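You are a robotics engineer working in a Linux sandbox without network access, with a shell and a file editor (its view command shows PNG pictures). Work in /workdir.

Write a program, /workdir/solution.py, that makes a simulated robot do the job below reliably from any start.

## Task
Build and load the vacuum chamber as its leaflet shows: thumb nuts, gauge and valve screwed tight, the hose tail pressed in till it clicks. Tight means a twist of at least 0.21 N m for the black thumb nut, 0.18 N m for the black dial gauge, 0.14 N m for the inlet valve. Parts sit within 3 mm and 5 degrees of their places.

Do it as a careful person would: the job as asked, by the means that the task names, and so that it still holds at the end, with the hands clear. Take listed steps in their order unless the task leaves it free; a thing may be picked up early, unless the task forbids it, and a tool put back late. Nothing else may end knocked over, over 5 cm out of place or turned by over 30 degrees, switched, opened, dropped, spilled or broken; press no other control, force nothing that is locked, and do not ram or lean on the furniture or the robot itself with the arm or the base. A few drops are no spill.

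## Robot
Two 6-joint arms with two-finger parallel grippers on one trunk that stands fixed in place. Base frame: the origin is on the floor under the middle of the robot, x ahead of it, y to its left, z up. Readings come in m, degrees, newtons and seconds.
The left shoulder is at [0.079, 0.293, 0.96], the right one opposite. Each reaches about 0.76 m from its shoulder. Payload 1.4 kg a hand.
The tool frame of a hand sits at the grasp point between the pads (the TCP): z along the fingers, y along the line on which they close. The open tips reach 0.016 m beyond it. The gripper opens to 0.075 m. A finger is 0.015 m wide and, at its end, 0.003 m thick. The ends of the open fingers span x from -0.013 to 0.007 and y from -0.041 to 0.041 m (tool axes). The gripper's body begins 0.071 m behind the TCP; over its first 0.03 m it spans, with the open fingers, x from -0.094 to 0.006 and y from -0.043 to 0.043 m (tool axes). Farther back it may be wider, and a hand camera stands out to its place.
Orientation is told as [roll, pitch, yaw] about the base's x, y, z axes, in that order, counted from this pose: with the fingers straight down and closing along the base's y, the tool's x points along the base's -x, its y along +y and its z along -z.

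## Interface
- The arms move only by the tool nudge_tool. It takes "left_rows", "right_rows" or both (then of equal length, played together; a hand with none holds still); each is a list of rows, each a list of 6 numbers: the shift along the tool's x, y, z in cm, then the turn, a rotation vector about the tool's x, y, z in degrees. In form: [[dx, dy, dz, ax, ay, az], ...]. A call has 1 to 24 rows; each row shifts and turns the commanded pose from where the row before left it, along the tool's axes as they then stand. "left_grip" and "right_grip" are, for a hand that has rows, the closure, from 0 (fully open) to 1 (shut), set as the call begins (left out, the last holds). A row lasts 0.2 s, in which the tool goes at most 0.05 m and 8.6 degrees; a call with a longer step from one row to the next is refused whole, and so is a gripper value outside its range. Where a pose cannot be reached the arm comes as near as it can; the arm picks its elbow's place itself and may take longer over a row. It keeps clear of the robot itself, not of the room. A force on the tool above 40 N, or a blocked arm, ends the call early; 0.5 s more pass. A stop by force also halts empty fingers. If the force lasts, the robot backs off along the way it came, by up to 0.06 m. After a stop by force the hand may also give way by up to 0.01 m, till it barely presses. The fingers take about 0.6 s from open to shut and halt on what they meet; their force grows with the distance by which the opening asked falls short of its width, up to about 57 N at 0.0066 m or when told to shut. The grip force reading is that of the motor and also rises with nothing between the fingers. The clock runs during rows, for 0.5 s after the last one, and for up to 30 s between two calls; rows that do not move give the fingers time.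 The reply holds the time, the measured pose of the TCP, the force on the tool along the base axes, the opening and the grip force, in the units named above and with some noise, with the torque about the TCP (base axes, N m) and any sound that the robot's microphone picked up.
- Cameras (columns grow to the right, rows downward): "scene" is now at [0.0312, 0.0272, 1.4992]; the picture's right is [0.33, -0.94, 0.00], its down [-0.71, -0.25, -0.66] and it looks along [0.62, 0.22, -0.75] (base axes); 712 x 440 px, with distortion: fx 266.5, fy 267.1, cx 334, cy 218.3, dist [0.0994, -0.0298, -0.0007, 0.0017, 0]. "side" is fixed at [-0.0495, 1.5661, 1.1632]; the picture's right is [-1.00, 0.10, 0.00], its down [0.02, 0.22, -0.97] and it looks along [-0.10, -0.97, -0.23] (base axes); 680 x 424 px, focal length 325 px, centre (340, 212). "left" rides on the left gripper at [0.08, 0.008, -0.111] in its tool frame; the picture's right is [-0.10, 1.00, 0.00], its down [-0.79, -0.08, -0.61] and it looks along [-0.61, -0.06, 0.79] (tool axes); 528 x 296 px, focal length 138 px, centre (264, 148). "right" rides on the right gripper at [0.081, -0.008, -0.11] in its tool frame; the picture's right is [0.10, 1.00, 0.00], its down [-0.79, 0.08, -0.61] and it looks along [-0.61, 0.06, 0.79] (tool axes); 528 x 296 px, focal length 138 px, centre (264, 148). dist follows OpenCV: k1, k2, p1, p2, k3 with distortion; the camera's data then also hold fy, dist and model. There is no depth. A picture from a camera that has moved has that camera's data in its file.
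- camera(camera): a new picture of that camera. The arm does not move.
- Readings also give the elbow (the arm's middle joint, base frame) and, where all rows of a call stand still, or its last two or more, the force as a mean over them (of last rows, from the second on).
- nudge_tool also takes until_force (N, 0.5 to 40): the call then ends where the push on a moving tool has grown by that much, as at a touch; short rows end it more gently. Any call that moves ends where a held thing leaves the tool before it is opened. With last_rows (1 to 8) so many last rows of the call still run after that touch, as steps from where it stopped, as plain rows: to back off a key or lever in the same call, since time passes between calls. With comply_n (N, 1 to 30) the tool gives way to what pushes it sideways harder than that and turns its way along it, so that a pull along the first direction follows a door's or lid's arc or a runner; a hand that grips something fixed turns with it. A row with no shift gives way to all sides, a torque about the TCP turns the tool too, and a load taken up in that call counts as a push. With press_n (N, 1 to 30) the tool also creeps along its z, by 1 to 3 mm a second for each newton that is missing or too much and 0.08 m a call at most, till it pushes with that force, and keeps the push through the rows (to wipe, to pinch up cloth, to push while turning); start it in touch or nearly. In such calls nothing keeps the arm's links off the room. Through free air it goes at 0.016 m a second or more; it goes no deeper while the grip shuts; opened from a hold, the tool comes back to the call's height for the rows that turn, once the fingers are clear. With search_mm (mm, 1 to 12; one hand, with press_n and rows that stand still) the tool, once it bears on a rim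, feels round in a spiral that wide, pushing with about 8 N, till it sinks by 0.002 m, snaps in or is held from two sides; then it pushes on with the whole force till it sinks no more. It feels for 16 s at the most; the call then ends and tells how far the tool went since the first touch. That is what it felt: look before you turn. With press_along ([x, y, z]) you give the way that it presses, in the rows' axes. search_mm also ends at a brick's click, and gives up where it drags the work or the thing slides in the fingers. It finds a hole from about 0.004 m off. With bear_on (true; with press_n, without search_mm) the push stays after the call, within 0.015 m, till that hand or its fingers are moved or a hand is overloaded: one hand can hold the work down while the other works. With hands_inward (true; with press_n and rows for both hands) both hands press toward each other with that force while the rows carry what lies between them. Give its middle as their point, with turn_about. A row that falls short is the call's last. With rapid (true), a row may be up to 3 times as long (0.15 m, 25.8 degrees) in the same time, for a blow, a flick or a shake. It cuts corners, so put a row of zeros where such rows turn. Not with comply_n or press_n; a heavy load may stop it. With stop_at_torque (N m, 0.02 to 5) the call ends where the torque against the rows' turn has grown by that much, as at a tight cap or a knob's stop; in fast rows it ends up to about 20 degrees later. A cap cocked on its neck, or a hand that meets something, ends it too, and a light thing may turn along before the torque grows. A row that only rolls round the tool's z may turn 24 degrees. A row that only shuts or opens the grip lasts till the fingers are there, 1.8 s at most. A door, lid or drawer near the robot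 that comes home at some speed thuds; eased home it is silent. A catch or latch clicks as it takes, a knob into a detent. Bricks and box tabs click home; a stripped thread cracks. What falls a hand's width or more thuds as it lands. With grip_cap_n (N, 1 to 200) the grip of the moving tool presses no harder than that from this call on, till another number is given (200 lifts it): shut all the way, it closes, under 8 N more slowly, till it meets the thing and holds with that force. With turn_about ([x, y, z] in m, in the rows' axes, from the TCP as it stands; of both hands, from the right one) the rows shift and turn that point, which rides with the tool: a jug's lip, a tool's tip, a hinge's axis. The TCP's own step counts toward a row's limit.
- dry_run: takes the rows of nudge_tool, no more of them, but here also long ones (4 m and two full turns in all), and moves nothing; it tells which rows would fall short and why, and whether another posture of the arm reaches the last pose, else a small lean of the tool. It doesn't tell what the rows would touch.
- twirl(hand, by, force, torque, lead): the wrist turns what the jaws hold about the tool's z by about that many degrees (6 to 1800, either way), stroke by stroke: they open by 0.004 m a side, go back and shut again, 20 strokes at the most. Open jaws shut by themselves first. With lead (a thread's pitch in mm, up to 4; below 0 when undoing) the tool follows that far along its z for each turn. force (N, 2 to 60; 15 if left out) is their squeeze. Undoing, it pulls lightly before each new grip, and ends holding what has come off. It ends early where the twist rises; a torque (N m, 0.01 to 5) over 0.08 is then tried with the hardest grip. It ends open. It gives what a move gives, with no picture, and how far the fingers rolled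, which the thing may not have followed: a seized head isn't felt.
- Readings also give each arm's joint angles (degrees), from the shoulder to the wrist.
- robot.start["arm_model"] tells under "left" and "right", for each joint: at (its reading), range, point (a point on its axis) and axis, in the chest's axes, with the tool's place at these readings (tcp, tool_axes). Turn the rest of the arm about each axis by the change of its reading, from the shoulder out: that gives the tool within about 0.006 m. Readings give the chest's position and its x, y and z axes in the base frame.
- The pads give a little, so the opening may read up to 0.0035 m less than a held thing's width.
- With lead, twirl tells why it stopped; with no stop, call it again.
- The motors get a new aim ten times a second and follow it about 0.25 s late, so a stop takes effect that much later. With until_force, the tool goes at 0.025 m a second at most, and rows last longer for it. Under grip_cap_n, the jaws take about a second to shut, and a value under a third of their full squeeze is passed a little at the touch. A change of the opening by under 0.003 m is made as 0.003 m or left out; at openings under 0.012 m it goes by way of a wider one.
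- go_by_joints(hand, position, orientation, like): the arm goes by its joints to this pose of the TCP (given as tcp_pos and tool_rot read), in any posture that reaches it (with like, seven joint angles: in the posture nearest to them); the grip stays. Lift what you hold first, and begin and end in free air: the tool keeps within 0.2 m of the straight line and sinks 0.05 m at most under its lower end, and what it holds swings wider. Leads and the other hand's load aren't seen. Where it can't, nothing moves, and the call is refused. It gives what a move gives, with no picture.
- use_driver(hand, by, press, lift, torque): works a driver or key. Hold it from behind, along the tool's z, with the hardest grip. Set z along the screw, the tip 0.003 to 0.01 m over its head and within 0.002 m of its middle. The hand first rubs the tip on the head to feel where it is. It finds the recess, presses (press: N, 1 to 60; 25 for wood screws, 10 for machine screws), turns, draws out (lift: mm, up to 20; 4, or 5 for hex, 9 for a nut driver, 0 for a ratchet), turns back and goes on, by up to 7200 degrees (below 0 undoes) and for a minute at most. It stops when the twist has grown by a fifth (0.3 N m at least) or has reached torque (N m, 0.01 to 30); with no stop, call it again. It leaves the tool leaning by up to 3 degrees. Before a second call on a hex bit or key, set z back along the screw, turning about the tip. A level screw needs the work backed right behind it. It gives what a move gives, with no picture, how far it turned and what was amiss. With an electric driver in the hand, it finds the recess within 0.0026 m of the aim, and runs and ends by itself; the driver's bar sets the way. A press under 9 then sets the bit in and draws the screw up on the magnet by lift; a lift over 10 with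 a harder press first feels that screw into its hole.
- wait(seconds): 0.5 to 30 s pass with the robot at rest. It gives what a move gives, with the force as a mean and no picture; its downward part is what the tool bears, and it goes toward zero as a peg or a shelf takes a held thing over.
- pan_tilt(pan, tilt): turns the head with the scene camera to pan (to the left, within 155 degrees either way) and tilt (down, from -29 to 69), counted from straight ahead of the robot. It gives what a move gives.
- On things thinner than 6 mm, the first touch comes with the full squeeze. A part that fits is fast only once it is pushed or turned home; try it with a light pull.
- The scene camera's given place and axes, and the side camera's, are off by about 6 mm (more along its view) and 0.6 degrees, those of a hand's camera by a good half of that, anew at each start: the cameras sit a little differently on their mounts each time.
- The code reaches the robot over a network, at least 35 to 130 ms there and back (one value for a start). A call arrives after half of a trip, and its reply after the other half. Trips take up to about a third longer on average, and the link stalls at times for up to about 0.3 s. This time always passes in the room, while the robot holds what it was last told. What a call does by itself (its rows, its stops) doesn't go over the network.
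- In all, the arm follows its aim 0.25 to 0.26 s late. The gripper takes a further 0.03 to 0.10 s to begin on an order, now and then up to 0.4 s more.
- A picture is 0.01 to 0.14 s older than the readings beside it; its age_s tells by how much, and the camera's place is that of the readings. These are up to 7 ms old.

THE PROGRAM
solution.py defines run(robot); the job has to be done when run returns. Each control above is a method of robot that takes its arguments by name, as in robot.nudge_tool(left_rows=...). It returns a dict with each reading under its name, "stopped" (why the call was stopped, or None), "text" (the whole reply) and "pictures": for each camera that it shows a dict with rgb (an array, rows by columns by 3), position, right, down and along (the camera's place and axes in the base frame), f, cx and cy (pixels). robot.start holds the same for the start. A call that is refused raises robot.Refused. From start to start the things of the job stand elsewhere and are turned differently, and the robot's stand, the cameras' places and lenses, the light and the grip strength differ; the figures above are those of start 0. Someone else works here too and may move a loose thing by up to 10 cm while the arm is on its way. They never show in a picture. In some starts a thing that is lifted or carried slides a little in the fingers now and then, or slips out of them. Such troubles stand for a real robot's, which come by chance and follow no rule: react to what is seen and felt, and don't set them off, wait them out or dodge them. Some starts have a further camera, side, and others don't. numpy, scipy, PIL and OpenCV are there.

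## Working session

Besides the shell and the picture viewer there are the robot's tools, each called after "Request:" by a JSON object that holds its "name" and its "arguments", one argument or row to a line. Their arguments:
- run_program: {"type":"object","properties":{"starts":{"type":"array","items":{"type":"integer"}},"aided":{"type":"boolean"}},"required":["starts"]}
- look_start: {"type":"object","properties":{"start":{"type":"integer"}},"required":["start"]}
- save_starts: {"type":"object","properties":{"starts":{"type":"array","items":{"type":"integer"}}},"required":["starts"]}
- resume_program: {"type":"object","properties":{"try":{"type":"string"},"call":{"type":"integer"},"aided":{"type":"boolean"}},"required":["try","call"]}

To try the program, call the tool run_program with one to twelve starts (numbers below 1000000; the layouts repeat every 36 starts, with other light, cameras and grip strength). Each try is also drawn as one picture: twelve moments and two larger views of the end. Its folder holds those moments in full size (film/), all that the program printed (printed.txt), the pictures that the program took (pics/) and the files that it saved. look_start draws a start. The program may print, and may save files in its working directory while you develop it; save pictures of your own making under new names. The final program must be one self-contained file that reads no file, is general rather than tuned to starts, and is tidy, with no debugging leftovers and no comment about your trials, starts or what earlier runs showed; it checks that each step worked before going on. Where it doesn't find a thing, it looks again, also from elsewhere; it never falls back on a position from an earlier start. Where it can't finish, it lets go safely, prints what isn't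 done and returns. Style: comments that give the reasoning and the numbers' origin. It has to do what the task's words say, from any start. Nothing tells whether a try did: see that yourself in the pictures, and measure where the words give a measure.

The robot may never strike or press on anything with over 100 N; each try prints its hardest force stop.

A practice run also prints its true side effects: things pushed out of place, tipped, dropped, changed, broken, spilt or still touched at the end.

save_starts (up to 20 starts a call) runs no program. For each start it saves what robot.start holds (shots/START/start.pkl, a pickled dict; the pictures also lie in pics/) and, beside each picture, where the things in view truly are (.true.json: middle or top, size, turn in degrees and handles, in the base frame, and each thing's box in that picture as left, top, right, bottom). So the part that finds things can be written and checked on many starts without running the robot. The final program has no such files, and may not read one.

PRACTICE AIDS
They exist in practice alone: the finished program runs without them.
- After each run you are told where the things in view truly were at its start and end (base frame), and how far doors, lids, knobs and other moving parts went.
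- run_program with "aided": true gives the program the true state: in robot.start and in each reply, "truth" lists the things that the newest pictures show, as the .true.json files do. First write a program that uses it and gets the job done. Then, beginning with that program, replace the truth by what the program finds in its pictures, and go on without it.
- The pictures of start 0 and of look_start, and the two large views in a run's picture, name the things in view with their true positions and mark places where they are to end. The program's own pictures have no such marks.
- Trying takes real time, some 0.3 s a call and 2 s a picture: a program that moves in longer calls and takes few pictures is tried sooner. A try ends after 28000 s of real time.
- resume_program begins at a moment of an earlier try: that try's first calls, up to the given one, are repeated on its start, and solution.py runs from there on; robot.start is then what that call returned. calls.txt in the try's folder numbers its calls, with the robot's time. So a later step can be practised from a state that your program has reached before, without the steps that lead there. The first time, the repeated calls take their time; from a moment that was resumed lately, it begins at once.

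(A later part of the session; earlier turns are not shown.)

```bash
cd /workdir && cat src/b_shapes.py src/c_vision.py src/f_parts.py
```

```text
# ---------------------------------------------------------------------------
# Solids. A part is a list of them; they give its edges for the cameras, tell
# what they hide, and how far a point is from them. Sizes are given in mm.
# `tone` is the change of colour from outside an outline to inside it, as
# (brightness, red - green, blue - brightness); None where it has no fixed sign.
# ---------------------------------------------------------------------------

def spaced(length, pitch=2 * MM, least=2):
    count = max(least, int(round(length / pitch)))
    return (np.arange(count) + 0.5) / count


def edge(points, along, face_a, face_b, eye):
    """Samples of an edge between two faces: place, way, inward way, faces seen."""
    seen = sum((np.sum(n * (eye - points), -1) > 0).astype(int) for n in (face_a, face_b))
    wide = lambda v: np.broadcast_to(v, points.shape)
    return np.column_stack([points, wide(along), wide(-(face_a + face_b)), seen])


class Solid:
    def __init__(self, z, at=(0, 0), frame=None, edges="tbs", tone=None, clear=False, weight=1.0):
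        self.low, self.high = z[0] * MM, z[1] * MM
        self.frame = pose(at=(at[0] * MM, at[1] * MM, 0)) if frame is None else frame
        self.local = inverse(self.frame)
        self.wanted, self.tone, self.clear, self.weight = edges, tone, clear, weight

    def moved(self, T):
        twin = copy.copy(self)
        twin.frame, twin.local = T @ self.frame, inverse(T @ self.frame)
        return twin

    def curves(self, eye):
        """The wanted edges: t(op), b(ottom), s(ides); T and B are those of a hole."""
        for c in self.edges(apply(self.local, eye)):
            R = self.frame[:3, :3].T
            yield np.column_stack([apply(self.frame, c[:, :3]), c[:, 3:6] @ R, c[:, 6:9] @ R, c[:, 9]])

    def hides(self, points, eye):
        p = apply(self.local, points)
        way = apply(self.local, eye) - p
        length = norm(way)
        way = way / length[:, None]
        rise = np.where(np.abs(way[:, 2]) < 1e-9, 1e-9, way[:, 2])
        a, b = (self.low + 2e-5 - p[:, 2]) / rise, (self.high - 2e-5 - p[:, 2]) / rise
        near, far = np.maximum(np.minimum(a, b), 0), np.minimum(np.maximum(a, b), length)
        return self.chord(p[:, :2], way[:, :2], near, far) > 0.2 * MM

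    def distance(self, points):
        p = apply(self.local, points)
        side = self.sideways(p[..., :2])
        ends = np.maximum(self.low - p[..., 2], p[..., 2] - self.high)
        return np.hypot(np.maximum(side, 0), np.maximum(ends, 0)) + np.minimum(np.maximum(side, ends), 0)


class Round(Solid):
    def __init__(self, radius, z, hole=0.0, **more):
        super().__init__(z, **more)
        self.radius, self.hole = radius * MM, hole * MM

    def edges(self, eye):
        rims = (("t", self.radius, self.high, 1, 1), ("b", self.radius, self.low, 1, -1),
                ("T", self.hole, self.high, -1, 1), ("B", self.hole, self.low, -1, -1))
        for key, radius, z, outward, upward in rims:
            if key in self.wanted:
                a = 2 * np.pi * spaced(2 * np.pi * np.sqrt(radius * 6 * MM), 1.2 * MM)
                out = np.column_stack([np.cos(a), np.sin(a), 0 * a])
                yield edge(radius * out + z * EZ, np.cross(EZ, out), outward * out, upward * EZ, eye)
        if "s" in self.wanted:
            z = self.low + spaced(self.high - self.low) * (self.high - self.low)
            for side in (1, -1):
                a = np.arctan2(eye[1], eye[0]) + side * np.arccos(min(1, self.radius / norm(eye[:2])))
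                out = np.array([np.cos(a), np.sin(a), 0])
                line = edge(self.radius * out + np.outer(z, EZ), EZ, out, out, eye)
                line[:, 9] = 1
                yield line

    def chord(self, p, way, near, far):
        a, b, c = np.sum(way * way, 1) + 1e-12, np.sum(p * way, 1), np.sum(p * p, 1)

        def within(radius):
            half = np.sqrt(np.maximum(b * b - a * (c - radius ** 2), 0))
            return np.maximum(np.minimum(far, (half - b) / a) - np.maximum(near, (-half - b) / a), 0)
        return within(self.radius - 2e-5) - (within(self.hole + 2e-5) if self.hole else 0)

    def sideways(self, p):
        r = norm(p)
        return np.maximum(r - self.radius, self.hole - r) if self.hole else r - self.radius

    def footprint(self):
        a = 2 * np.pi * spaced(2 * np.pi * self.radius, 12 * MM, 8)
        return self.radius * np.column_stack([np.cos(a), np.sin(a)])


class Glass(Round):
    """A clear tube. Each wall that the eye looks through adds to its tint: those steps are its edges."""

    def edges(self, eye):
        a = 2 * np.pi * spaced(1, 1 / 120)
        out = np.column_stack([np.cos(a), np.sin(a), 0 * a])
        near = out @ eye > self.radius
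        for z, upward in ((self.high, 1), (self.low, -1)):
            radius = np.where(near == (upward * (eye[2] - z) > 0), self.hole, self.radius)
            yield np.column_stack([radius[:, None] * out + z * EZ, np.cross(EZ, out), 0 * out - upward * EZ, 1 + 0 * a])
        yield from super().edges(eye)


class Prism(Solid):
    """A convex polygon, corners counterclockwise, drawn out along z."""

    def __init__(self, corners, z, **more):
        super().__init__(z, **more)
        self.corners = np.array(corners, float) * MM
        self.sides = np.roll(self.corners, -1, 0) - self.corners
        self.normals = unit(self.sides[:, ::-1] * [1, -1])
        self.offsets = np.sum(self.normals * self.corners, 1)

    def edges(self, eye):
        faces = np.column_stack([self.normals, 0 * self.offsets])
        for k, (corner, side) in enumerate(zip(self.corners, self.sides)):
            line = np.r_[corner, 0] + np.outer(spaced(norm(side), least=1), np.r_[side, 0])
            for key, z, upward in (("t", self.high, EZ), ("b", self.low, -EZ)):
                if key in self.wanted:
                    yield edge(line + z * EZ, unit(np.r_[side, 0]), faces[k], upward, eye)
            if "s" in self.wanted:
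                z = self.low + spaced(self.high - self.low) * (self.high - self.low)
                yield edge(np.r_[corner, 0] + np.outer(z, EZ), EZ, faces[k], faces[k - 1], eye)

    def chord(self, p, way, near, far):
        rate = way @ self.normals.T
        rate = np.where(np.abs(rate) < 1e-9, 1e-9, rate)
        t = (self.offsets - 2e-5 - p @ self.normals.T) / rate
        return (np.minimum(np.where(rate > 0, t, 9).min(1), far)
                - np.maximum(np.where(rate < 0, t, -9).max(1), near))

    def sideways(self, p):
        return (p @ self.normals.T - self.offsets).max(-1)

    def footprint(self):
        return np.vstack([c + np.outer(spaced(norm(s), 12 * MM, 1) - spaced(norm(s), 12 * MM, 1)[0], s)
                          for c, s in zip(self.corners, self.sides)])


def box(x, y, z, **more):
    return Prism([(x[0], y[0]), (x[1], y[0]), (x[1], y[1]), (x[0], y[1])], z, **more)


def hexagon(radius, z, start=0.0, **more):
    a = start + np.arange(6) * np.pi / 3
    return Prism(radius * np.column_stack([np.cos(a), np.sin(a)]), z, **more)


class Wire:
    """A bare outline that hides nothing; `inward` points to the part's side of it."""
    clear, weight = True, 1.0

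    def __init__(self, corners, inward, tone):
        self.corners, self.inward, self.tone = np.array(corners, float) * MM, np.array(inward, float), tone

    def curves(self, eye):
        for a, b in zip(self.corners, self.corners[1:]):
            line = a + np.outer(spaced(1, 0.125), b - a)
            yield np.column_stack([line, np.tile(np.r_[unit(b - a), self.inward, 1], (len(line), 1))])


# ---------------------------------------------------------------------------
# Pictures, and fitting a part's edges to them
# ---------------------------------------------------------------------------

def sample(image, pixels):
    shape = pixels.shape[:-1]
    u, v = pixels.reshape(shape[0], -1, 2).astype(np.float32).transpose(2, 0, 1)
    out = cv2.remap(image, u, v, cv2.INTER_CUBIC, borderMode=cv2.BORDER_REPLICATE)
    return out.reshape(shape + image.shape[2:])


class View:
    """One picture as a pinhole camera at the pose T (x right, y down, z ahead)."""

    def __init__(self, picture):
        self.f = picture["f"]
        self.middle = np.array([picture["cx"], picture["cy"]]) - 0.5  # counted from pixel centres
        self.K = np.array([[self.f, 0, self.middle[0]], [0, self.f, self.middle[1]], [0, 0, 1]])
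        self.rgb = np.ascontiguousarray(picture["rgb"])
        self.free = np.ones(self.rgb.shape[:2], np.uint8)  # 0 where the robot is in the way
        if "dist" in picture:
            lens = self.K.copy()
            lens[1, 1] = picture.get("fy", self.f)
            maps = cv2.initUndistortRectifyMap(lens, np.array(picture["dist"], float), None, self.K,
                                               self.free.shape[::-1], cv2.CV_32FC1)
            self.rgb = cv2.remap(self.rgb, *maps, cv2.INTER_CUBIC)
            self.free = cv2.erode(cv2.remap(self.free, *maps, cv2.INTER_NEAREST), np.ones((5, 5)))
        axes = np.array([picture["right"], picture["down"], picture["along"]]).T
        self.T = pose(Rotation.from_matrix(axes).as_matrix(), picture["position"])
        self.arm = self.shares = None
        self.hands = []  # other hands that stood in the picture, as (solids, pose)
        self.balance(np.ones(3))

    def balance(self, gains):
        self.balanced = rgb = self.rgb.astype(np.float32) * np.asarray(gains, np.float32)
        light = rgb.mean(2)
        self.colour = cv2.GaussianBlur(np.dstack([light, rgb[..., 0] - rgb[..., 1], rgb[..., 2] - light]),
                                       (0, 0), 0.5)
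        self.du, self.dv = (cv2.Scharr(self.colour, -1, *d) / 32 for d in ((1, 0), (0, 1)))

    def pixels(self, points):
        """Pixels of points in the camera's axes; those behind it land far outside."""
        ahead = points[..., 2:] > 0.01
        return np.where(ahead, points[..., :2] / np.maximum(points[..., 2:], 0.01) * self.f + self.middle, -99)

    def project(self, points):
        return self.pixels(apply(inverse(self.T), points))

    def rays(self, pixels):
        flat_rays = np.concatenate([(pixels - self.middle) / self.f, np.ones(pixels.shape[:-1] + (1,))], -1)
        return unit(flat_rays @ self.T[:3, :3].T)

    def usable(self, pixels):
        rows, columns = self.free.shape
        u, v = np.moveaxis(np.round(pixels).astype(int), -1, 0)
        inside = (u > 1) & (u < columns - 2) & (v > 1) & (v < rows - 2)
        return inside & (self.free[np.clip(v, 0, rows - 1), np.clip(u, 0, columns - 1)] > 0)

    def cover(self, points, margin=2):
        """Mark the convex hull of these points (camera axes) as not usable."""
        points = points[points[:, 2] > 0.011]
        if len(points) > 2:
            hull = cv2.convexHull(np.round(np.clip(self.pixels(points), -3000, 3000)).astype(np.int32))
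            cv2.fillConvexPoly(self.free, hull, 0)
            cv2.polylines(self.free, [hull], True, 0, 2 * margin)


class Outline:
    """The edges of solids at the pose T that a view can see, as short samples."""

    def __init__(self, view, solids, T, others=(), masked=True):
        self.view, self.to_camera = view, inverse(view.T) @ T
        eye = inverse(self.to_camera)[:3, 3]
        curves = [(s, c) for s in solids for c in s.curves(eye)]
        per_curve = lambda values: np.repeat(np.array(values, float), [len(c) for _, c in curves], 0)
        data = np.vstack([c for _, c in curves])
        points, along, inward, faces = data[:, :3], data[:, 3:6], data[:, 6:9], data[:, 9]
        pixels = self.pixels(points)
        shown = (faces > 0) | (per_curve([s.clear for s, _ in curves]) > 0)
        for solid in solids:
            if not solid.clear:
                shown[shown] = ~solid.hides(points[shown], eye)
        self.whole = max(shown.sum(), 1)
        shown &= view.usable(pixels) if masked else pixels[:, 0] > 0
        for other_solids, other_T in [*others, *view.hands]:
            relative = inverse(other_T) @ T
            there, other_eye = apply(relative, points), apply(relative, eye)
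            for solid in other_solids:
                if not solid.clear and shown.any():
                    shown[shown] = ~solid.hides(there[shown], other_eye)
        # A crease close beside an outline would only be drawn to that stronger edge.
        crease = faces == 2
        if (shown & crease).any() and (shown & ~crease).any():
            gap = cKDTree(pixels[shown & ~crease]).query(pixels[shown & crease])[0]
            shown[shown & crease] = gap > 2.5
        step = self.pixels(points + 1e-4 * along) - pixels
        normals = unit(step[:, ::-1] * [1, -1])
        normals[np.sum(normals * (self.pixels(points + 1e-4 * inward) - pixels), 1) < 0] *= -1
        tones = per_curve([(0, 0, 0) if s.tone is None else s.tone for s, _ in curves])
        tones[crease] = 0
        # Samples closer than a pixel and a half share their evidence.
        weights = per_curve([s.weight for s, _ in curves]) * np.where(crease, 0.5, 1)
        weights *= np.clip(norm(step) * 1e4 * 1.5 * MM, 0.1, 1.5) / 1.5
        self.all_points, self.shown = points, shown
        self.points, self.at, self.normals = points[shown], pixels[shown], normals[shown]
        self.tones, self.weights = tones[shown], weights[shown]
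        self.curve = per_curve(range(len(curves)))[shown]

    def pixels(self, points):
        return self.view.pixels(apply(self.to_camera, points))

    def strength(self, gradient):
        """Edge strength from colour gradients (sample, position, channel)."""
        signed = np.einsum("npc,nc->np", gradient, self.tones)
        return np.where(self.tones.any(1)[:, None], signed, norm(gradient))

    def measure(self, reach):
        """Offset in pixels to the picture's edge along each normal, and its clarity."""
        offsets = np.arange(-reach - 0.5, reach + 0.75, 0.25)
        at = self.at[:, None] + offsets[:, None] * self.normals[:, None]
        own = (sample(self.view.du, at) * self.normals[:, None, :1]
               + sample(self.view.dv, at) * self.normals[:, None, 1:])
        # Pooling along the curve lifts faint edges over the grain and the wood's streaks.
        pooled, count = own.copy(), np.ones(len(own))
        for k in (1, 2):
            near = (self.curve[k:] == self.curve[:-k]) & (norm(self.at[k:] - self.at[:-k]) < 8)
            pooled[k:] += own[:-k] * near[:, None, None]
            pooled[:-k] += own[k:] * near[:, None, None]
            count[k:] += near
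            count[:-k] += near
        strength = np.maximum(self.strength(pooled / count[:, None, None]), 0)
        inner = strength[:, 1:-1]
        peaks = (inner >= strength[:, :-2]) & (inner > strength[:, 2:])
        merit = peaks * np.sqrt(inner) * np.exp(-(offsets[1:-1] / reach) ** 2)
        best, rows = merit.argmax(1) + 1, np.arange(len(merit))
        before, peak, after = (strength[rows, best + k] for k in (-1, 0, 1))
        offset = offsets[best] + 0.125 * (before - after) / np.minimum(before - 2 * peak + after, -1e-6)
        clarity = np.clip((peak - 1.5) / 6, 0, 1) * (merit.max(1) > 0)  # the grain gives about 1.5
        return np.where(clarity > 0, offset, 0), clarity

    def jacobian(self):
        """Pixels along the normals per shift and turn of the part, in its own axes."""
        p = apply(self.to_camera, self.points)
        slope = np.column_stack([self.normals, -np.sum(self.normals * p[:, :2], 1) / p[:, 2]])
        slope = (slope * self.view.f / p[:, 2:]) @ self.to_camera[:3, :3]
        return np.column_stack([slope, np.cross(self.points, slope)])

    def evidence(self, at):
        """How well edges run through the samples if they lay at these pixels (sample, trial, 2)."""
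        rows, columns = self.view.free.shape
        u, v = np.moveaxis(np.round(at).astype(int), -1, 0)
        u, v = np.clip(u, 0, columns - 1), np.clip(v, 0, rows - 1)
        du, dv, n = self.view.du[v, u], self.view.dv[v, u], self.normals[:, None]
        across = self.strength(du * n[..., :1] + dv * n[..., 1:])
        merit = np.clip(across - 0.5 * np.abs(self.strength(du * n[..., 1:] - dv * n[..., :1])), 0, 8)
        return self.weights @ merit / self.weights.sum()

    def best_shift(self, radius):
        """The shift in whole pixels that puts the outline on the most edges."""
        steps = np.arange(-radius, radius + 1)
        shifts = np.stack(np.meshgrid(steps, steps), -1).reshape(-1, 2)
        merit = self.evidence(self.at[:, None] + shifts) * (1 - 0.1 * (norm(shifts) / radius) ** 2)
        return shifts[merit.argmax()], merit.max()

    def best_slide(self, T, radius):
        """The same for a level shift of the part, which stands at T, by up to `radius`."""
        pixel = norm(apply(self.to_camera, self.points.mean(0))) / self.view.f
        steps = np.linspace(-radius, radius, 2 * int(min(radius / pixel, 25)) + 3)
        shifts = np.stack(np.meshgrid(steps, steps, 0), -1).reshape(-1, 3)
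        merit = self.evidence(self.pixels(self.points[:, None] + shifts @ T[:3, :3]))
        merit *= 1 - 0.1 * (norm(shifts) / radius) ** 2
        return shifts[merit.argmax()], merit.max()


class Fit:
    """A part's pose from its edges in some views, held toward a prior.

    `spread` is the prior's standard deviation of shift (mm) and turn (degrees) in the
    part's axes, or its covariance. `match` is the share of the visible edges that were
    found where the pose puts them, and `seen` the share of the part in the best view.
    """

    def __init__(self, views, solids, T, spread, others=(), reaches=(4, 3, 2, 1.5, 1.5), start=None,
                 masked=True):
        spread = np.array(spread, float)
        covariance = spread if spread.ndim == 2 else np.diag((spread * np.repeat([MM, DEG], 3)) ** 2)
        prior = np.linalg.inv(covariance)
        self.T, self.match, self.seen, self.information = T if start is None else start, 0.0, 0.0, prior
        for reach in reaches:
            outlines = [Outline(view, solids, self.T, others, masked) for view in views]
            outlines = [o for o in outlines if len(o.at) > 5]
            if not outlines:
                self.match = self.seen = 0.0
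                return
            offset, clarity = np.hstack([o.measure(reach) for o in outlines])
            J, weights = np.vstack([o.jacobian() for o in outlines]), np.hstack([o.weights for o in outlines])
            back = inverse(self.T) @ T
            pull, step = prior @ np.r_[back[:3, 3], turn_vector(back)], np.zeros(6)
            for _ in range(6):
                miss = offset - J @ step
                # Neighbouring samples share their errors, so each counts as 0.7 px, not 0.3.
                w = weights * clarity / (1 + (miss / (0.4 * reach)) ** 2) ** 2 / 0.7 ** 2
                self.information = J.T @ (J * w[:, None]) + prior
                step = np.linalg.solve(self.information, J.T @ (w * offset) + pull)
            self.T = self.T @ nudged(step)
            self.match = weights @ (clarity * (np.abs(miss) < 0.7)) / weights.sum()
            self.seen = max(len(o.at) / o.whole for o in outlines)


# ---------------------------------------------------------------------------
# The parts. Sizes (mm) were measured from close-up pictures. A part's origin is the
# middle of the face it stands on; the base's label and the gauge's dial face its -y.
# ---------------------------------------------------------------------------

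TABLE = 0.74
LIGHT, BLUE, RED = (0.87, -0.35, 0.35), (-0.4, -0.5, 0.8), (-0.3, 0.95, 0)
STEEL_ON_BLUE, STEEL_ON_WOOD, BRASS = (0.94, 0.2, -0.3), (0, -0.7, 0.7), (0, 0.5, -0.85)
HAZE = (-0.3, -3, 1.5)  # the tube's tint is faint, so it counts threefold
FLOOR, ROD_TOP = 12.8, 160
RODS = [(0, 74), (-56.7, -47.6), (56.7, -47.6)]
POCKETS = (-24, 0, 24)
PORTS = {"gauge": (-32, 0), "valve": (32, 0)}


def mark(radius, z, **more):
    """A circle drawn on a face: the mouth of a hole."""
    return Round(radius, (z - 0.1, z), edges="t", clear=True, **more)


def base_solids():
    solids = [Round(88, (0, FLOOR), tone=BLUE),
              Round(46.25, (FLOOR, 26.3), hole=43.65, edges="tT", tone=STEEL_ON_BLUE),
              box((-30.2, 30.2), (-76, -70.1), (FLOOR, 12.9), edges="t", tone=STEEL_ON_BLUE)]
    for side in (1, -1):
        solids.append(box((-30, 30), (-1.6, 1.6), (FLOOR, 20.7), at=(0, 17.75 * side), edges="t", tone=STEEL_ON_BLUE))
        solids.append(box((-1.7, 1.7), (-8, 8), (FLOOR, 20.7), at=(40.3 * side, 0), edges="t", tone=STEEL_ON_BLUE))
    for at in RODS:
        solids += [hexagon(7.6, (FLOOR, 18.4), at=at, edges="t", tone=STEEL_ON_BLUE),
                   Round(3.9, (18.4, 132), at=at, edges="s"), Round(3.9, (132, ROD_TOP), at=at, edges="ts")]
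    return solids


def lid_solids():
    a = np.arange(72) * 5 * DEG
    circle = np.column_stack([np.cos(a), np.sin(a)])
    rim = np.vstack([63 * circle] + [14.1 * circle[::3] + at for at in RODS])
    solids = [Prism(rim[ConvexHull(rim).vertices], (0, 6), edges="t", tone=STEEL_ON_WOOD)]
    solids += [mark(4.6, 6, at=at, tone=DARK) for at in RODS]
    for at in PORTS.values():
        solids += [Round(18.3, (6, 6.5), at=at, edges="t", tone=BRASS), hexagon(15, (6.5, 16), at=at, edges=""),
                   mark(7, 14.7, at=at, tone=DARK)]
    return solids


def cradle_walls():
    return ([box((-37.5, 37.5), (-2, 2), (0, 20), at=(0, 13 * side)) for side in (1, -1)]
            + [box((-1.2, 1.2), (-15, 15), (0, 20), at=(x, 0)) for x in (-36.3, -12, 12, 36.3)]
            + [box((-37.5, 37.5), (-15, 15), (0, 4))])


def gauge_solids():
    dial = pose(turn(90 * DEG * EX), (0, 0, 42 * MM))
    return [Round(26, (-11, 11), frame=dial), box((-6.7, 6.7), (-6.7, 6.7), (3, 17), edges="s"),
            Round(9.8, (0, 3), edges="bs"), Round(6.4, (-12, 0), edges="bs")]


def valve_solids():
    return [hexagon(11.5, (0, 8), edges="bs"), Round(11, (8, 30), edges="s"), Round(9.5, (30, 43.7), edges="ts"),
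            mark(5, 43.7, tone=DARK), box((-16.5, 16.5), (-20, -15.2), (13, 23), tone=RED),
            Round(6.4, (-12, 0), edges="bs")]


TRAY_TOP = 18
PEGS = [(55.7 * k, 0) for k in range(-2, 3)]
TRAY_PLACES = [("washer", (*at, 26)) for at in PEGS[:3]] + [("ring", (*at, 26)) for at in PEGS[3:]] + [
    ("gauge", (-105.4, 65.5, TRAY_TOP)), ("valve", (-47.8, 65.5, TRAY_TOP)), ("tail", (-4, 65.5, TRAY_TOP))] + [
    ("blank", (37.1 + 44.5 * k, 65.5, 5)) for k in range(3)]

# kind: (solids as the cameras see them, how many times it repeats in a full turn; 0 for round)
SHAPES = {
    "base": (base_solids(), 1),
    "black gasket": ([Round(59.8, (0, 4), hole=48.5, edges="tbTB", tone=DARK)], 0),
    "cradle": ([box((-37.5, 37.5), (-15, 15), (0, 20), tone=LIGHT)] + [
        box((-10.2, 10.2), (-10.5, 10.5), (19.9, 20), at=(x, 0), edges="t", tone=DARK, clear=True) for x in POCKETS], 2),
    "blank": ([box((-10, 10), (-10, 10), (0, 80))], 4),
    "sinker": ([box((-38.8, 38.8), (-14.8, 14.8), (0, 12), edges="ts"), Round(6.5, (12, 24), edges="ts")], 2),
    "tube": ([Glass(54, (0, 110), hole=48.8, edges="s", tone=HAZE, clear=True)], 0),
    "red gasket": ([Round(59.8, (0, 10), hole=46.8, edges="tbT", tone=RED)], 0),
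    "lid": (lid_solids(), 1),
    "washer": ([Round(11, (0, 2), edges=""), mark(11, 2.1), mark(4.45, 2.1)], 0),
    "nut": ([Round(14.8, (5.9, 15.4), tone=DARK), Round(8, (0, 5.9), edges=""), mark(4, 15.4, tone=DARK)], 0),
    "ring": ([Round(10, (0, 3), hole=6.8, edges="tbT", tone=BLUE)], 0),
    "gauge": (gauge_solids(), 1),
    "valve": (valve_solids(), 1),
    "tail": ([Round(7, (0, 9)), Round(4, (9, 33), edges="ts"), Round(4.4, (-12, 0), edges="bs")], 0),
    "rod": ([Round(3.9, (-12, 0), edges="s"), mark(3.9, 0.05)], 0),  # its free end
    "port": ([Round(13, (-9.5, -1.3), edges=""), mark(7, -1.25, tone=DARK)], 0),  # its top
    "tray": ([box((-141, 147), (-26, 93.4), (0, TRAY_TOP), edges="tb")], 1),
}
BODIES = {  # where what a finger meets differs from what a camera sees
    "cradle": cradle_walls(),
    "tube": SHAPES["tube"][0],
    "battens": [Round(70, (0, 8))],  # under the black gasket; a fingertip may rest on them
    "clutter": [box((190, 600), (-60, 130), (0, 45)), box((170, 600), (130, 400), (0, 100))],  # right of the tray
    "tray": SHAPES["tray"][0] + [Round(5.5, (TRAY_TOP, 26), at=at) for at in PEGS],
}


class Thing:
    """A part or an obstacle, at the pose T."""

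    def __init__(self, kind, T, body=None):
        self.kind, self.T = kind, T
        self.solids, self.symmetry = SHAPES.get(kind, ([], 1))
        self.body = body or BODIES.get(kind) or [s for s in self.solids if not s.clear]
        self.corners = np.vstack([apply(s.frame, np.column_stack([ring, np.full(len(ring), z)]))
                                  for s in self.body for ring in [s.footprint()]
                                  for z in np.linspace(s.low, s.high, int((s.high - s.low) / 0.03) + 2)])
        self.bounds = self.corners.min(0), self.corners.max(0)
        self.fitted = self.on_tray = False  # built into the chamber; still in its place on the tray

    def distance(self, points, far):
        """Distance of points from the thing; any over `far` may be given as too small, but not under it."""
        p = apply(inverse(self.T), points)
        distance = norm(np.maximum(np.maximum(self.bounds[0] - p, p - self.bounds[1]), 0))
        near = distance < far
        if near.any():
            distance[near] = np.min([s.distance(p[near]) for s in self.body], 0)
        return distance

    def shadow_distance(self, points):
        """Distance of points from the thing as seen from above; negative inside its outline."""
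        hull = ConvexHull(apply(self.T, self.corners)[:, :2]).equations
        return (points[..., :2] @ hull[:, :2].T + hull[:, 2]).max(-1)

    def yaws(self, step=10 * DEG):
        """The turns about its own axis that leave it looking the same."""
        return np.arange(0, 2 * np.pi - 1e-6, 2 * np.pi / self.symmetry if self.symmetry else step)
```

```bash
cd /workdir && cat src/g_finding.py src/h_planning.py src/i_cell.py
```

```text
# ---------------------------------------------------------------------------
# Finding parts: colours tell roughly where one lies, its edges then tell exactly.
# Every camera is balanced so that the table's wood has one colour. The others are given
# against that, as logarithms: brightness, red over green, blue over the other two.
# ---------------------------------------------------------------------------

WOOD = np.array([135.0, 120.0, 82.0])
COLOURS = {  # mean and spread, measured on the parts
    "wood": ((-0.04, 0, 0), (0.18, 0.045, 0.06)),
    "pale": ((0.36, 0.03, -0.08), (0.12, 0.05, 0.08)),
    "haze": ((0.03, -0.11, 0.15), (0.18, 0.045, 0.06)),
    "grey": ((0.08, -0.17, 0.29), (0.22, 0.06, 0.08)),
    "white": ((0.6, -0.11, 0.3), (0.18, 0.06, 0.08)),
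    "black": ((-1.0, -0.1, 0.27), (0.3, 0.12, 0.18)),
    "blue": ((-0.27, -0.41, 0.84), (0.3, 0.16, 0.22)),
    "red": ((-0.3, 0.65, -0.39), (0.25, 0.22, 0.22)),
    "brass": ((-0.15, 0, -0.35), (0.35, 0.08, 0.18)),
}


def around(radius, z, at=(0, 0), count=12):
    a = 2 * np.pi * np.arange(count) / count
    return np.column_stack([at[0] + radius * np.cos(a), at[1] + radius * np.sin(a), 0 * a + z])


def grid(xs, ys, z):
    return np.stack(np.meshgrid(xs, ys, z), -1).reshape(-1, 3).astype(float)


def beside(colours, x, y, z):
    """One group of points for each side of a rectangle."""
    return ([(colours, grid((-0.6 * x, 0, 0.6 * x), (side * y,), z)) for side in (1, -1)]
            + [(colours, grid((-x, x), (-0.3 * y, 0, 0.3 * y), z))])


# kind: (height of its foot over the table, [(colours, points in mm)]); a "-" before colours means "not".
# The first group is the same whichever way the part is turned.
PAINT = {
    "base": (0, [("blue", np.vstack([around(80, 12, count=18), around(62, 12)])), ("-blue", around(99, 6, count=18))]),
    "tray": (0, [("pale", around(20, 18)), ("pale", grid(np.arange(-130, 140, 33), (-18, 22), 18)),
                 ("-pale", np.vstack([grid(np.arange(-120, 140, 40), (-42,), 0), grid((-156, 162), (-10, 20), 9)])),
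                 ("-wood pale", np.vstack([around(7, 27, at, 6) for at in PEGS]))]),
    "lid": (12, [("grey", around(5, 6, count=4)),
                 ("grey", np.vstack([grid((-12, 0, 12), (30, 45), 6), grid((-40, -20, 0, 20, 40), (-33, -46), 6)])),
                 ("-grey white", np.vstack([around(12, 16, at, 6) for at in PORTS.values()])),
                 ("-grey", np.array([(0, -74, 6), (-62, 45, 6), (62, 45, 6), (-76, 0, 6), (76, 0, 6)])),
                 ("grey", np.array([(0.85 * x, 0.85 * y, 6) for x, y in RODS]))]),
    "red gasket": (0, [("red", around(54, 8, count=20)), ("-red", np.vstack([around(36, 5), around(72, 5)]))]),
    "black gasket": (12, [("black", around(54, 3, count=20)), ("-black", around(38, 3)), ("-black", around(70, 3))]),
    "cradle": (0, [("white grey", around(10, 20)), ("white grey", grid((-32, -16, 16, 32), (-11, 0, 11), 20)),
                   ("-white", grid(POCKETS, (0,), 20)), *beside("white", 36, 13, 20)[::2],
                   *beside("-white grey", 52, 30, 10)]),
    "sinker": (0, [("grey", around(11, 12)), ("grey", grid((-32, -18, 18, 32), (-9, 0, 9), 12)),
                   *beside("-grey white", 49, 26, 6)]),
    "tube": (0, [("haze grey", np.vstack([around(42, z) for z in (10, 55, 100)])),
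                 ("-haze grey", around(130, 55)), ("-haze grey", grid((0,), (-66, 66), (30, 55, 80)))]),
    "nut": (0, [("black", around(9, 13, count=8)), ("-black", around(26, 7)), ("wood haze", around(26, 7))]),
}


def wood_gains(views, table):
    """Gains that give the table its standard colour; most of these points show bare wood."""
    seen = [sample(view.rgb, pixels)[view.usable(pixels)] for view in views for pixels in [view.project(table)]]
    return WOOD / np.maximum(np.median(np.vstack(seen), 0), 10)


def colour_shares(view):
    """For each colour a picture of how surely a pixel has it."""
    r, g, b = np.log((cv2.GaussianBlur(view.balanced, (0, 0), 0.6) + 3) / (WOOD + 3)).transpose(2, 0, 1)
    colour = np.dstack([(r + g + b) / 3, r - g, b - (r + g) / 2])
    odds = {name: np.exp(-0.5 * np.sum(((colour - mean) / spread) ** 2, -1))
            for name, (mean, spread) in COLOURS.items()}
    total = sum(odds.values()) + 0.003
    return {name: odd / total for name, odd in odds.items()}


def paint_score(view, paint, places, yaw):
    """How well the colours round each place suit the part: 0 to 1."""
    score = np.ones(len(places))
    for colours, points in paint:
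        live = np.flatnonzero(score > 0.15)
        pixels = view.project(places[live, None] + apply(flat(yaw=yaw), points * MM))
        usable = view.usable(pixels)
        u, v = np.moveaxis(np.round(pixels).astype(int) * usable[..., None], -1, 0)
        share = sum(view.shares[name][v, u] for name in colours.lstrip("-").split())
        share = 1 - share if colours[0] == "-" else share
        score[live] *= np.sum(share * usable, 1) / np.maximum(usable.sum(1), 0.6 * len(points))
    return score * (score > 0.15)


def candidates(view, kind, low, high, known, count):
    """The likeliest poses of a part on the table between two corners, best first, with their scores."""
    foot, paint = PAINT[kind]
    view.shares = view.shares or colour_shares(view)
    size, symmetry = max(norm(points[:, :2]).max() for _, points in paint) * MM, SHAPES[kind][1]
    step = np.clip(size / 15, 3 * MM, 6 * MM)
    places = grid(np.arange(low[0], high[0], step), np.arange(low[1], high[1], step), TABLE + foot * MM)
    places = places[paint_score(view, paint[:1], places, 0) > 0.3]
    for thing in known:
        places = places[thing.shadow_distance(places) > 8 * MM]
    yaws = np.arange(0, 2 * np.pi / symmetry, 1.5 * step / size) if symmetry and kind != "base" else [0.0]
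    scores = np.array([paint_score(view, paint, places, yaw) for yaw in yaws])
    best, found = scores.max(0), []
    while len(found) < count and best.any():
        k = best.argmax()
        found.append((flat(*places[k], yaws[scores[:, k].argmax()]), best[k]))
        best = np.where(norm(places - places[k]) < max(0.025, 0.3 * size), 0, best)
    return found


def search(views, kind, low, high, known, count=1):
    """Fits of up to `count` parts of a kind, sought by colour in the first view and checked in all."""
    solids, found = SHAPES[kind][0], []
    others = [(thing.solids, thing.T) for thing in known]
    for T, score in candidates(views[0], kind, low, high, known, count + 2):
        if len(found) >= count and score < 0.6 * found[count - 1][0]:
            break
        if kind == "base":  # its colour is the same all round; the rods and rails tell its turn
            T = max((Fit(views[:1], solids, T @ flat(yaw=yaw * DEG), (5, 5, 0.5, 0.1, 0.1, 5), reaches=(3, 2))
                     for yaw in range(0, 360, 10)), key=lambda fit: fit.match).T
        fit = Fit(views[:1], solids, T, (8, 8, 0.5, 0.1, 0.1, 6), others, reaches=(4, 3, 2, 1.5))
        if len(views) > 1:
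            fit = Fit(nearest_views(views, T), solids, T, (8, 8, 5, 1, 1, 6), others,
                      reaches=(6, 4, 3, 2, 1.5, 1.5), start=fit.T)
        found = sorted(found + [(score * min(fit.match / 0.5, 1), fit)], key=lambda f: -f[0])
    return [fit for merit, fit in found[:count] if merit > 0.15]


def nearest_views(views, T, count=6):
    """The first view, and the nearest others that show a place."""
    showing = [view for view in views[1:] if view.usable(view.project(T[:3, 3] + 0.01 * EZ))]
    return views[:1] + sorted(showing, key=lambda view: norm(view.T[:3, 3] - T[:3, 3]))[:count]


def table_edges(view):
    """The x of the table's front edge and the y of its left end: where the wood's colour ends."""
    view.shares = view.shares or colour_shares(view)
    xs, ys = np.arange(0.1, 0.6, 4 * MM), np.arange(-0.3, 0.9, 4 * MM)
    pixels = view.project(grid(xs, ys, TABLE)).reshape(len(ys), len(xs), 2)
    wood = (sample(view.shares["wood"] + view.shares["pale"], pixels) > 0.7) & view.usable(pixels)
    front = np.argmax(wood[ys < 0.35].mean(0) > 0.55)
    return xs[front], ys[np.flatnonzero(wood[:, front + 2:].mean(1) > 0.5)[-1]]


# ---------------------------------------------------------------------------
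# Keeping clear. An arm is a cloud of balls (x, y, z, radius); the robot itself keeps
# clear only of its own body.
# ---------------------------------------------------------------------------

def finger_balls():
    """One finger with its pad at y = 0: a wedge, narrow at the tip. Rows: z, back edge's x, thickness."""
    balls = []
    for z, back, thick in ((14, -6, 3), (10.5, -9.5, 3.4), (6, -13.5, 4), (0, -19, 4.8), (-8, -26, 6), (-17, -34, 9),
                           (-28, -45, 14), (-42, -60, 20), (-57, -94, 26)):
        r = thick / 2
        count = int((FINGER_FRONT - back - thick) / max(1.7 * r, 4)) + 2
        balls += [(x, r, z, r) for x in np.linspace(back + r, FINGER_FRONT - r, count)]
    return np.array(balls)


FINGER_BALLS = finger_balls()


def hand_balls(sign, opening):
    fingers = FINGER_BALLS + [0, opening / MM / 2, 0, 0]
    plate = [(x, y, -80, 14) for x in np.linspace(-82, -6, 5) for y in (-31, -10.5, 10.5, 31)]
    motor = [(-44, 0, z, 31) for z in (-110, -135, -160, -185)] + [(-82, 0, -102, 14)]
    camera = [(x, sign * x / 10, -120, 7) for x in range(-10, 75, 10)] + [(87, 8.5 * sign, -119, 17)]
    return np.vstack([fingers, fingers * [1, -1, 1, 1], plate, motor, camera]) * MM


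def arm_balls(arm, q, opening):
    """Middles (..., n, 3) and radii for joint angles q: the links, the hand, then what it holds."""
    T, points, axes = arm.chain.frames(q)
    hand = hand_balls(arm.chain.sign, opening)
    if arm.held:
        hand = np.vstack([hand, np.insert(apply(arm.in_hand, arm.held.corners), 3, 0, axis=1)])
    shoulder, elbow, knuckle, wrist = (points[..., k, :] for k in (1, 2, 3, 4))
    out = arm.chain.sign * axes[..., 4, :]
    links = [wrist + 0.06 * out, knuckle + 0.04 * out] + [
        a + share * (b - a) for a, b in ((knuckle, elbow), (elbow, shoulder)) for share in (0, 0.2, 0.4, 0.6)]
    middles = np.concatenate([np.stack(links, -2),
                              hand[:, :3] @ np.swapaxes(T[..., :3, :3], -1, -2) + T[..., None, :3, 3]], -2)
    return middles, np.r_[np.full(len(links), 0.045), hand[:, 3]]


LINK_BALLS = 10
TRUNK = [box((-100, 150), (-440, 440), (780, 865)), Round(40, (865, 1600))]


class Space:
    """What one arm has to keep clear of: the table, the trunk, the things, and the other arm in some postures."""

    def __init__(self, arm, things, other=None, postures=None):
        self.arm, self.things, self.other = arm, list(things) + [Thing("trunk", np.eye(4), TRUNK)], None
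        if other:
            middles, radii = arm_balls(other, np.array([other.q] if postures is None else postures), other.opening)
            kept = (radii > 4 * MM) | (np.arange(len(radii)) % 4 == 0)
            self.other = middles[:, kept].reshape(-1, 3), np.tile(radii[kept], len(middles))

    def gaps(self, q, opening, far=0.03):
        """Each ball's gap to the nearest obstacle, up to `far`."""
        middles, radii = arm_balls(self.arm, q, opening)
        points, radii = middles.reshape(-1, 3), np.broadcast_to(radii, middles.shape[:-1]).ravel()
        gap = np.minimum(points[:, 2] - TABLE - radii, far)
        for thing in self.things:
            reach = apply(thing.T, thing.corners)
            near = np.all((points > reach.min(0) - (far + radii)[:, None])
                          & (points < reach.max(0) + (far + radii)[:, None]), 1)
            if near.any():
                gap[near] = np.minimum(gap[near], thing.distance(points[near], far + radii[near]) - radii[near])
        if self.other:
            near = (((radii > 4 * MM) | (np.arange(len(radii)) % middles.shape[-2] % 4 == 0))
                    & np.all((points > self.other[0].min(0) - 0.15) & (points < self.other[0].max(0) + 0.15), 1))
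            # The robot's own guard bends a move that brings the arms within a few centimetres.
            between = (cdist(points[near], self.other[0]) - self.other[1]).min(1) - radii[near] - 0.025
            gap[near] = np.minimum(gap[near], between)
        return gap.reshape(middles.shape[:-1])

    def clearance(self, q, opening):
        return self.gaps(q, opening).min(-1)

    def crowding(self, q, opening):
        """0 with room all round; grows as the links, the fingertips or the rest of the hand come near things."""
        hand = hand_balls(self.arm.chain.sign, opening)
        back = np.r_[np.full(LINK_BALLS, 0.3), norm(hand[:, [0, 2]] - [0, 0.015])]
        gaps = self.gaps(q, opening)[..., :len(back)]
        share = np.clip(gaps / np.minimum(2 * MM + 0.11 * back, 0.025), 0.01, 1)
        return sum(1 / share[..., (back >= low) & (back < high)].min(-1) - 1
                   for low, high in ((0, 0.02), (0.02, 0.06), (0.06, 0.29), (0.29, 1)))

    def leg(self, a, b):
        count = int(np.abs((b - a) * [0.6, 0.6, 0.5, 0.3, 0.2, 0.15]).sum() / 0.015) + 2
        return np.linspace(a, b, count)

    def route(self, start, goal, opening, margin=0.018):
        """Joint angles from start to goal with `margin` all round; near its ends, with what these have."""
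        ends = self.chain_points(np.array([start, goal]))
        at_ends = self.gaps(np.array([start, goal]), opening) - 1.5 * MM

        def clear(a, b):
            path = self.leg(a, b)
            gone = norm(self.chain_points(path)[:, None] - ends).max(-1)
            wanted = np.minimum((at_ends + 0.15 * gone[..., None]).min(1), margin)
            return np.all(self.gaps(path, opening) >= wanted)

        def taut(corners):
            for _ in range(24):  # cut corners, so that a load is carried no higher than it has to be
                k, (back, on) = random.integers(1, len(corners) - 1), random.uniform(0.15, 1, 2)
                cut = [corners[k] + share * (corners[k + way] - corners[k]) for way, share in ((-1, back), (1, on))]
                if clear(*cut):
                    corners[k:k + 1] = cut
            return np.vstack([self.leg(a, b) for a, b in zip(corners, corners[1:])])

        if clear(start, goal):
            return self.leg(start, goal)
        random = np.random.default_rng(0)
        trees = [[start]], [[goal]]
        for attempt in range(400):
            tree, other = trees[attempt % 2], trees[1 - attempt % 2]
            branch = tree[0] if attempt < 40 else tree[random.integers(len(tree))]
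            via = self.higher(branch[-1], other[0][0], random)
            if via is not None and clear(branch[-1], via):
                tree.append(branch + [via])
                for far_branch in sorted(other, key=lambda b: len(b) + norm(b[-1] - via))[:4]:
                    if clear(via, far_branch[-1]):
                        return taut((tree[-1] + far_branch[::-1])[::1 - 2 * (attempt % 2)])
        raise Failed(f"no clear way for the {self.arm.side} arm")

    def chain_points(self, q):
        T = self.arm.chain.tool(q)
        return np.stack([T[..., :3, 3], T[..., :3, :3] @ np.array([0.087, 0, -0.119]) + T[..., :3, 3]], -2)

    def higher(self, q, toward, random):
        """A random posture above q; the hand tips outward where it has to, to get that high."""
        chain = self.arm.chain
        if random.random() < 0.4:
            q = q + random.uniform(0, 0.6) * (toward - q) + random.normal(0, 8 * DEG, 6)
        T = chain.tool(q)
        out = unit((T[:3, 3] - chain.root) * [1, 1, 0])
        by = random.uniform(0.03, 0.2) * EZ - random.uniform(0, 0.12) * out * (random.random() < 0.4)
        for tip in np.arange(0, 50, 10) * DEG:
            via = chain.solve(pose(turn(tip * np.cross(out, EZ)) @ T[:3, :3], T[:3, 3] + by))
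            if self.arm.room(via) > 2 * DEG:
                return via
        return None


# ---------------------------------------------------------------------------
# The robot at its table: looking, getting about, and keeping track of the things.
# ---------------------------------------------------------------------------

# Places for the left hand's camera, mirrored for the right: TCP, then heading, lean and roll in degrees.
# They differ in every joint, so that each joint's offset shows, and stay 7 cm over the rods.
SURVEY = [((0.30, 0.42, 0.99), 5, 10, 0), ((0.47, 0.44, 0.98), -20, 30, 15), ((0.50, 0.22, 0.98), -25, 28, -20),
          ((0.36, 0.22, 0.98), -55, 20, -35), ((0.33, 0.13, 0.99), 10, 20, 25), ((0.45, 0.05, 0.99), -35, 42, 0),
          ((0.27, 0.26, 0.97), -30, 5, 10)]
PARKED = ((0.24, 0.56, 1.06), 55, 25, 0)  # out of the head camera's way
WORKSPACE = (0.15, -0.45), (0.92, 0.72)
HEAD_TURNS = [(4, 55), (22, 50), (-16, 50)]  # pan and tilt; the first shows the whole workspace
COUNTS = {"nut": 3}


class Cell:
    def __init__(self, robot):
        self.link = Link(robot)
        self.arms = [Arm(self.link, side) for side in ("left", "right")]
        self.things, self.gains, self.head_error = [], {}, np.eye(4)
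        self.front = self.left_end = None  # the table's edges

    def all(self, kind):
        return [thing for thing in self.things if thing.kind == kind]

    def one(self, kind):
        return self.all(kind)[0]

    def other(self, arm):
        return self.arms[arm is self.arms[0]]

    def standing(self, but=()):
        return [t for t in self.things if t not in but and all(t is not arm.held for arm in self.arms)]

    # ----- getting about

    def posture(self, arm, place):
        at, *angles = place
        heading, lean, roll = np.array(angles) * DEG * [arm.chain.sign, 1, arm.chain.sign]
        return arm.chain.solve(pose(hand_axes(heading, lean, roll), np.array(at) * [1, arm.chain.sign, 1]))

    def go(self, arm, q, pace=0.03, may_park=True):
        try:
            path = Space(arm, self.standing(), self.other(arm)).route(arm.q, q, arm.opening)
        except Failed:
            if not may_park:
                raise
            self.park(self.other(arm))
            return self.go(arm, q, pace, False)
        arm.follow(arm.timed(path, pace))

    def park(self, arm):
        q = self.posture(arm, PARKED)
        if norm(q - arm.q) > 10 * DEG:
            self.go(arm, q, 0.035, False)

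    def make_room(self, arm, postures):
        """Park the other arm if it stands near these postures."""
        other = self.other(arm)
        if Space(other, [], arm, postures).clearance(other.q, other.opening) < 0.012:
            self.park(other)

    # ----- looking

    def look(self, arm=None):
        """A picture from a hand's camera, or else from the head's."""
        if arm:
            view = arm.look()
        else:
            view = View(self.link.call("camera", camera="scene")["pictures"]["scene"])
            view.T = view.T @ self.head_error
        view.balance(self.gains.get(arm.side if arm else "scene", np.ones(3)))
        view.hands = [(hand_solids(a.opening, a.chain.sign), a.tool) for a in self.arms if a is not arm]
        return view

    def look_over(self, turn_number=0):
        for arm in self.arms:
            if not arm.held:
                self.park(arm)
        pan, tilt = HEAD_TURNS[turn_number]
        self.link.call("pan_tilt", pan=pan, tilt=tilt)
        return self.look()

    def lookouts(self):
        """Ever new pictures of the table: from the head, then from the hands."""
        for turn_number in range(len(HEAD_TURNS)):
            yield self.look_over(turn_number)
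        for arm in self.arms:
            if not arm.held:
                for place in SURVEY[1:6:2]:
                    self.go(arm, self.posture(arm, place), 0.035)
                    yield self.look(arm)

    def locate(self, thing):
        """Find a part that has been moved or has fallen."""
        known = [t for t in self.standing([thing]) if t.solids]
        for view in self.lookouts():
            for fit in search([view], thing.kind, *WORKSPACE, known):
                note("  located", thing.kind, fmt(fit.T), fit.match)  #dev
                thing.T = fit.T
                return
        raise Failed(f"the {thing.kind} is not to be found")

    def hiding(self, *but):
        """The things that may stand between a camera and a part."""
        for arm in self.arms:
            if arm.held:
                arm.held.T = arm.tool @ arm.in_hand
        return [(t.solids, t.T) for t in self.things if t not in but and t.solids
                and any(norm(t.T[:2, 3] - b.T[:2, 3]) < 0.2 for b in but)]

    # ----- the first look round

    def survey(self):
        # Until the things are found, all up to the rods' height counts as taken.
        self.things = [Thing("unknown", np.eye(4), [box((170, 900), (-900, 900), (700, 915))])]
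        views = [self.look_over()]
        for arm in self.arms:
            for place in SURVEY:
                self.go(arm, self.posture(arm, place), 0.035)
                views.append(self.look(arm))
            self.park(arm)
        for arm in (None, *self.arms):
            own = [view for view in views if view.arm is arm]
            gains = wood_gains(own, grid(np.arange(0.36, 0.66, 0.01), np.arange(-0.1, 0.5, 0.01), TABLE))
            self.gains[arm.side if arm else "scene"] = gains
            for view in own:
                view.balance(gains)
        calibration = Calibration(self.arms, views)
        self.head_error = calibration.head_error
        self.find_parts(views)
        level = [thing for thing in self.things if thing.kind not in ("tube", "tray")]
        calibration.level(level, [TABLE + PAINT[thing.kind][0] * MM for thing in level])
        self.head_error = calibration.head_error
        for thing in self.things:
            T = flat(*thing.T[:2, 3], TABLE + PAINT[thing.kind][0] * MM, yaw_of(thing.T))
            thing.T = Fit(nearest_views(views, T), thing.solids, T, (6, 6, 0.3, 0.05, 0.05, 3), self.hiding(thing),
                          reaches=(5, 4, 3, 2, 1.5, 1.5)).T
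        tray, gasket = self.one("tray"), self.one("black gasket")
        for kind, at in TRAY_PLACES:
            self.things.append(Thing(kind, tray.T @ pose(at=np.array(at) * MM)))
            self.things[-1].on_tray = True
        self.things += [Thing("battens", flat(*gasket.T[:2, 3], TABLE)), Thing("clutter", tray.T)]
        self.front, self.left_end = table_edges(views[0])
        self.survey_views = views  #dev

    def find_parts(self, views):
        found = []
        for kind in PAINT:
            count = COUNTS.get(kind, 1)
            fits = search(views, kind, *WORKSPACE, found, count)
            for turn_number in range(1, len(HEAD_TURNS)):
                if len(fits) < count:
                    fits = search([self.look_over(turn_number)] + views[1:], kind, *WORKSPACE, found, count)
            for view in views[1:]:
                if len(fits) < count:
                    fits += search([view] + [v for v in views if v is not view], kind, *WORKSPACE,
                                   found + [Thing(kind, fit.T) for fit in fits], count - len(fits))
            if len(fits) < count:
                raise Failed(f"the {kind} was not found")
            found += [Thing(kind, fit.T) for fit in fits]
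        self.things = found
```

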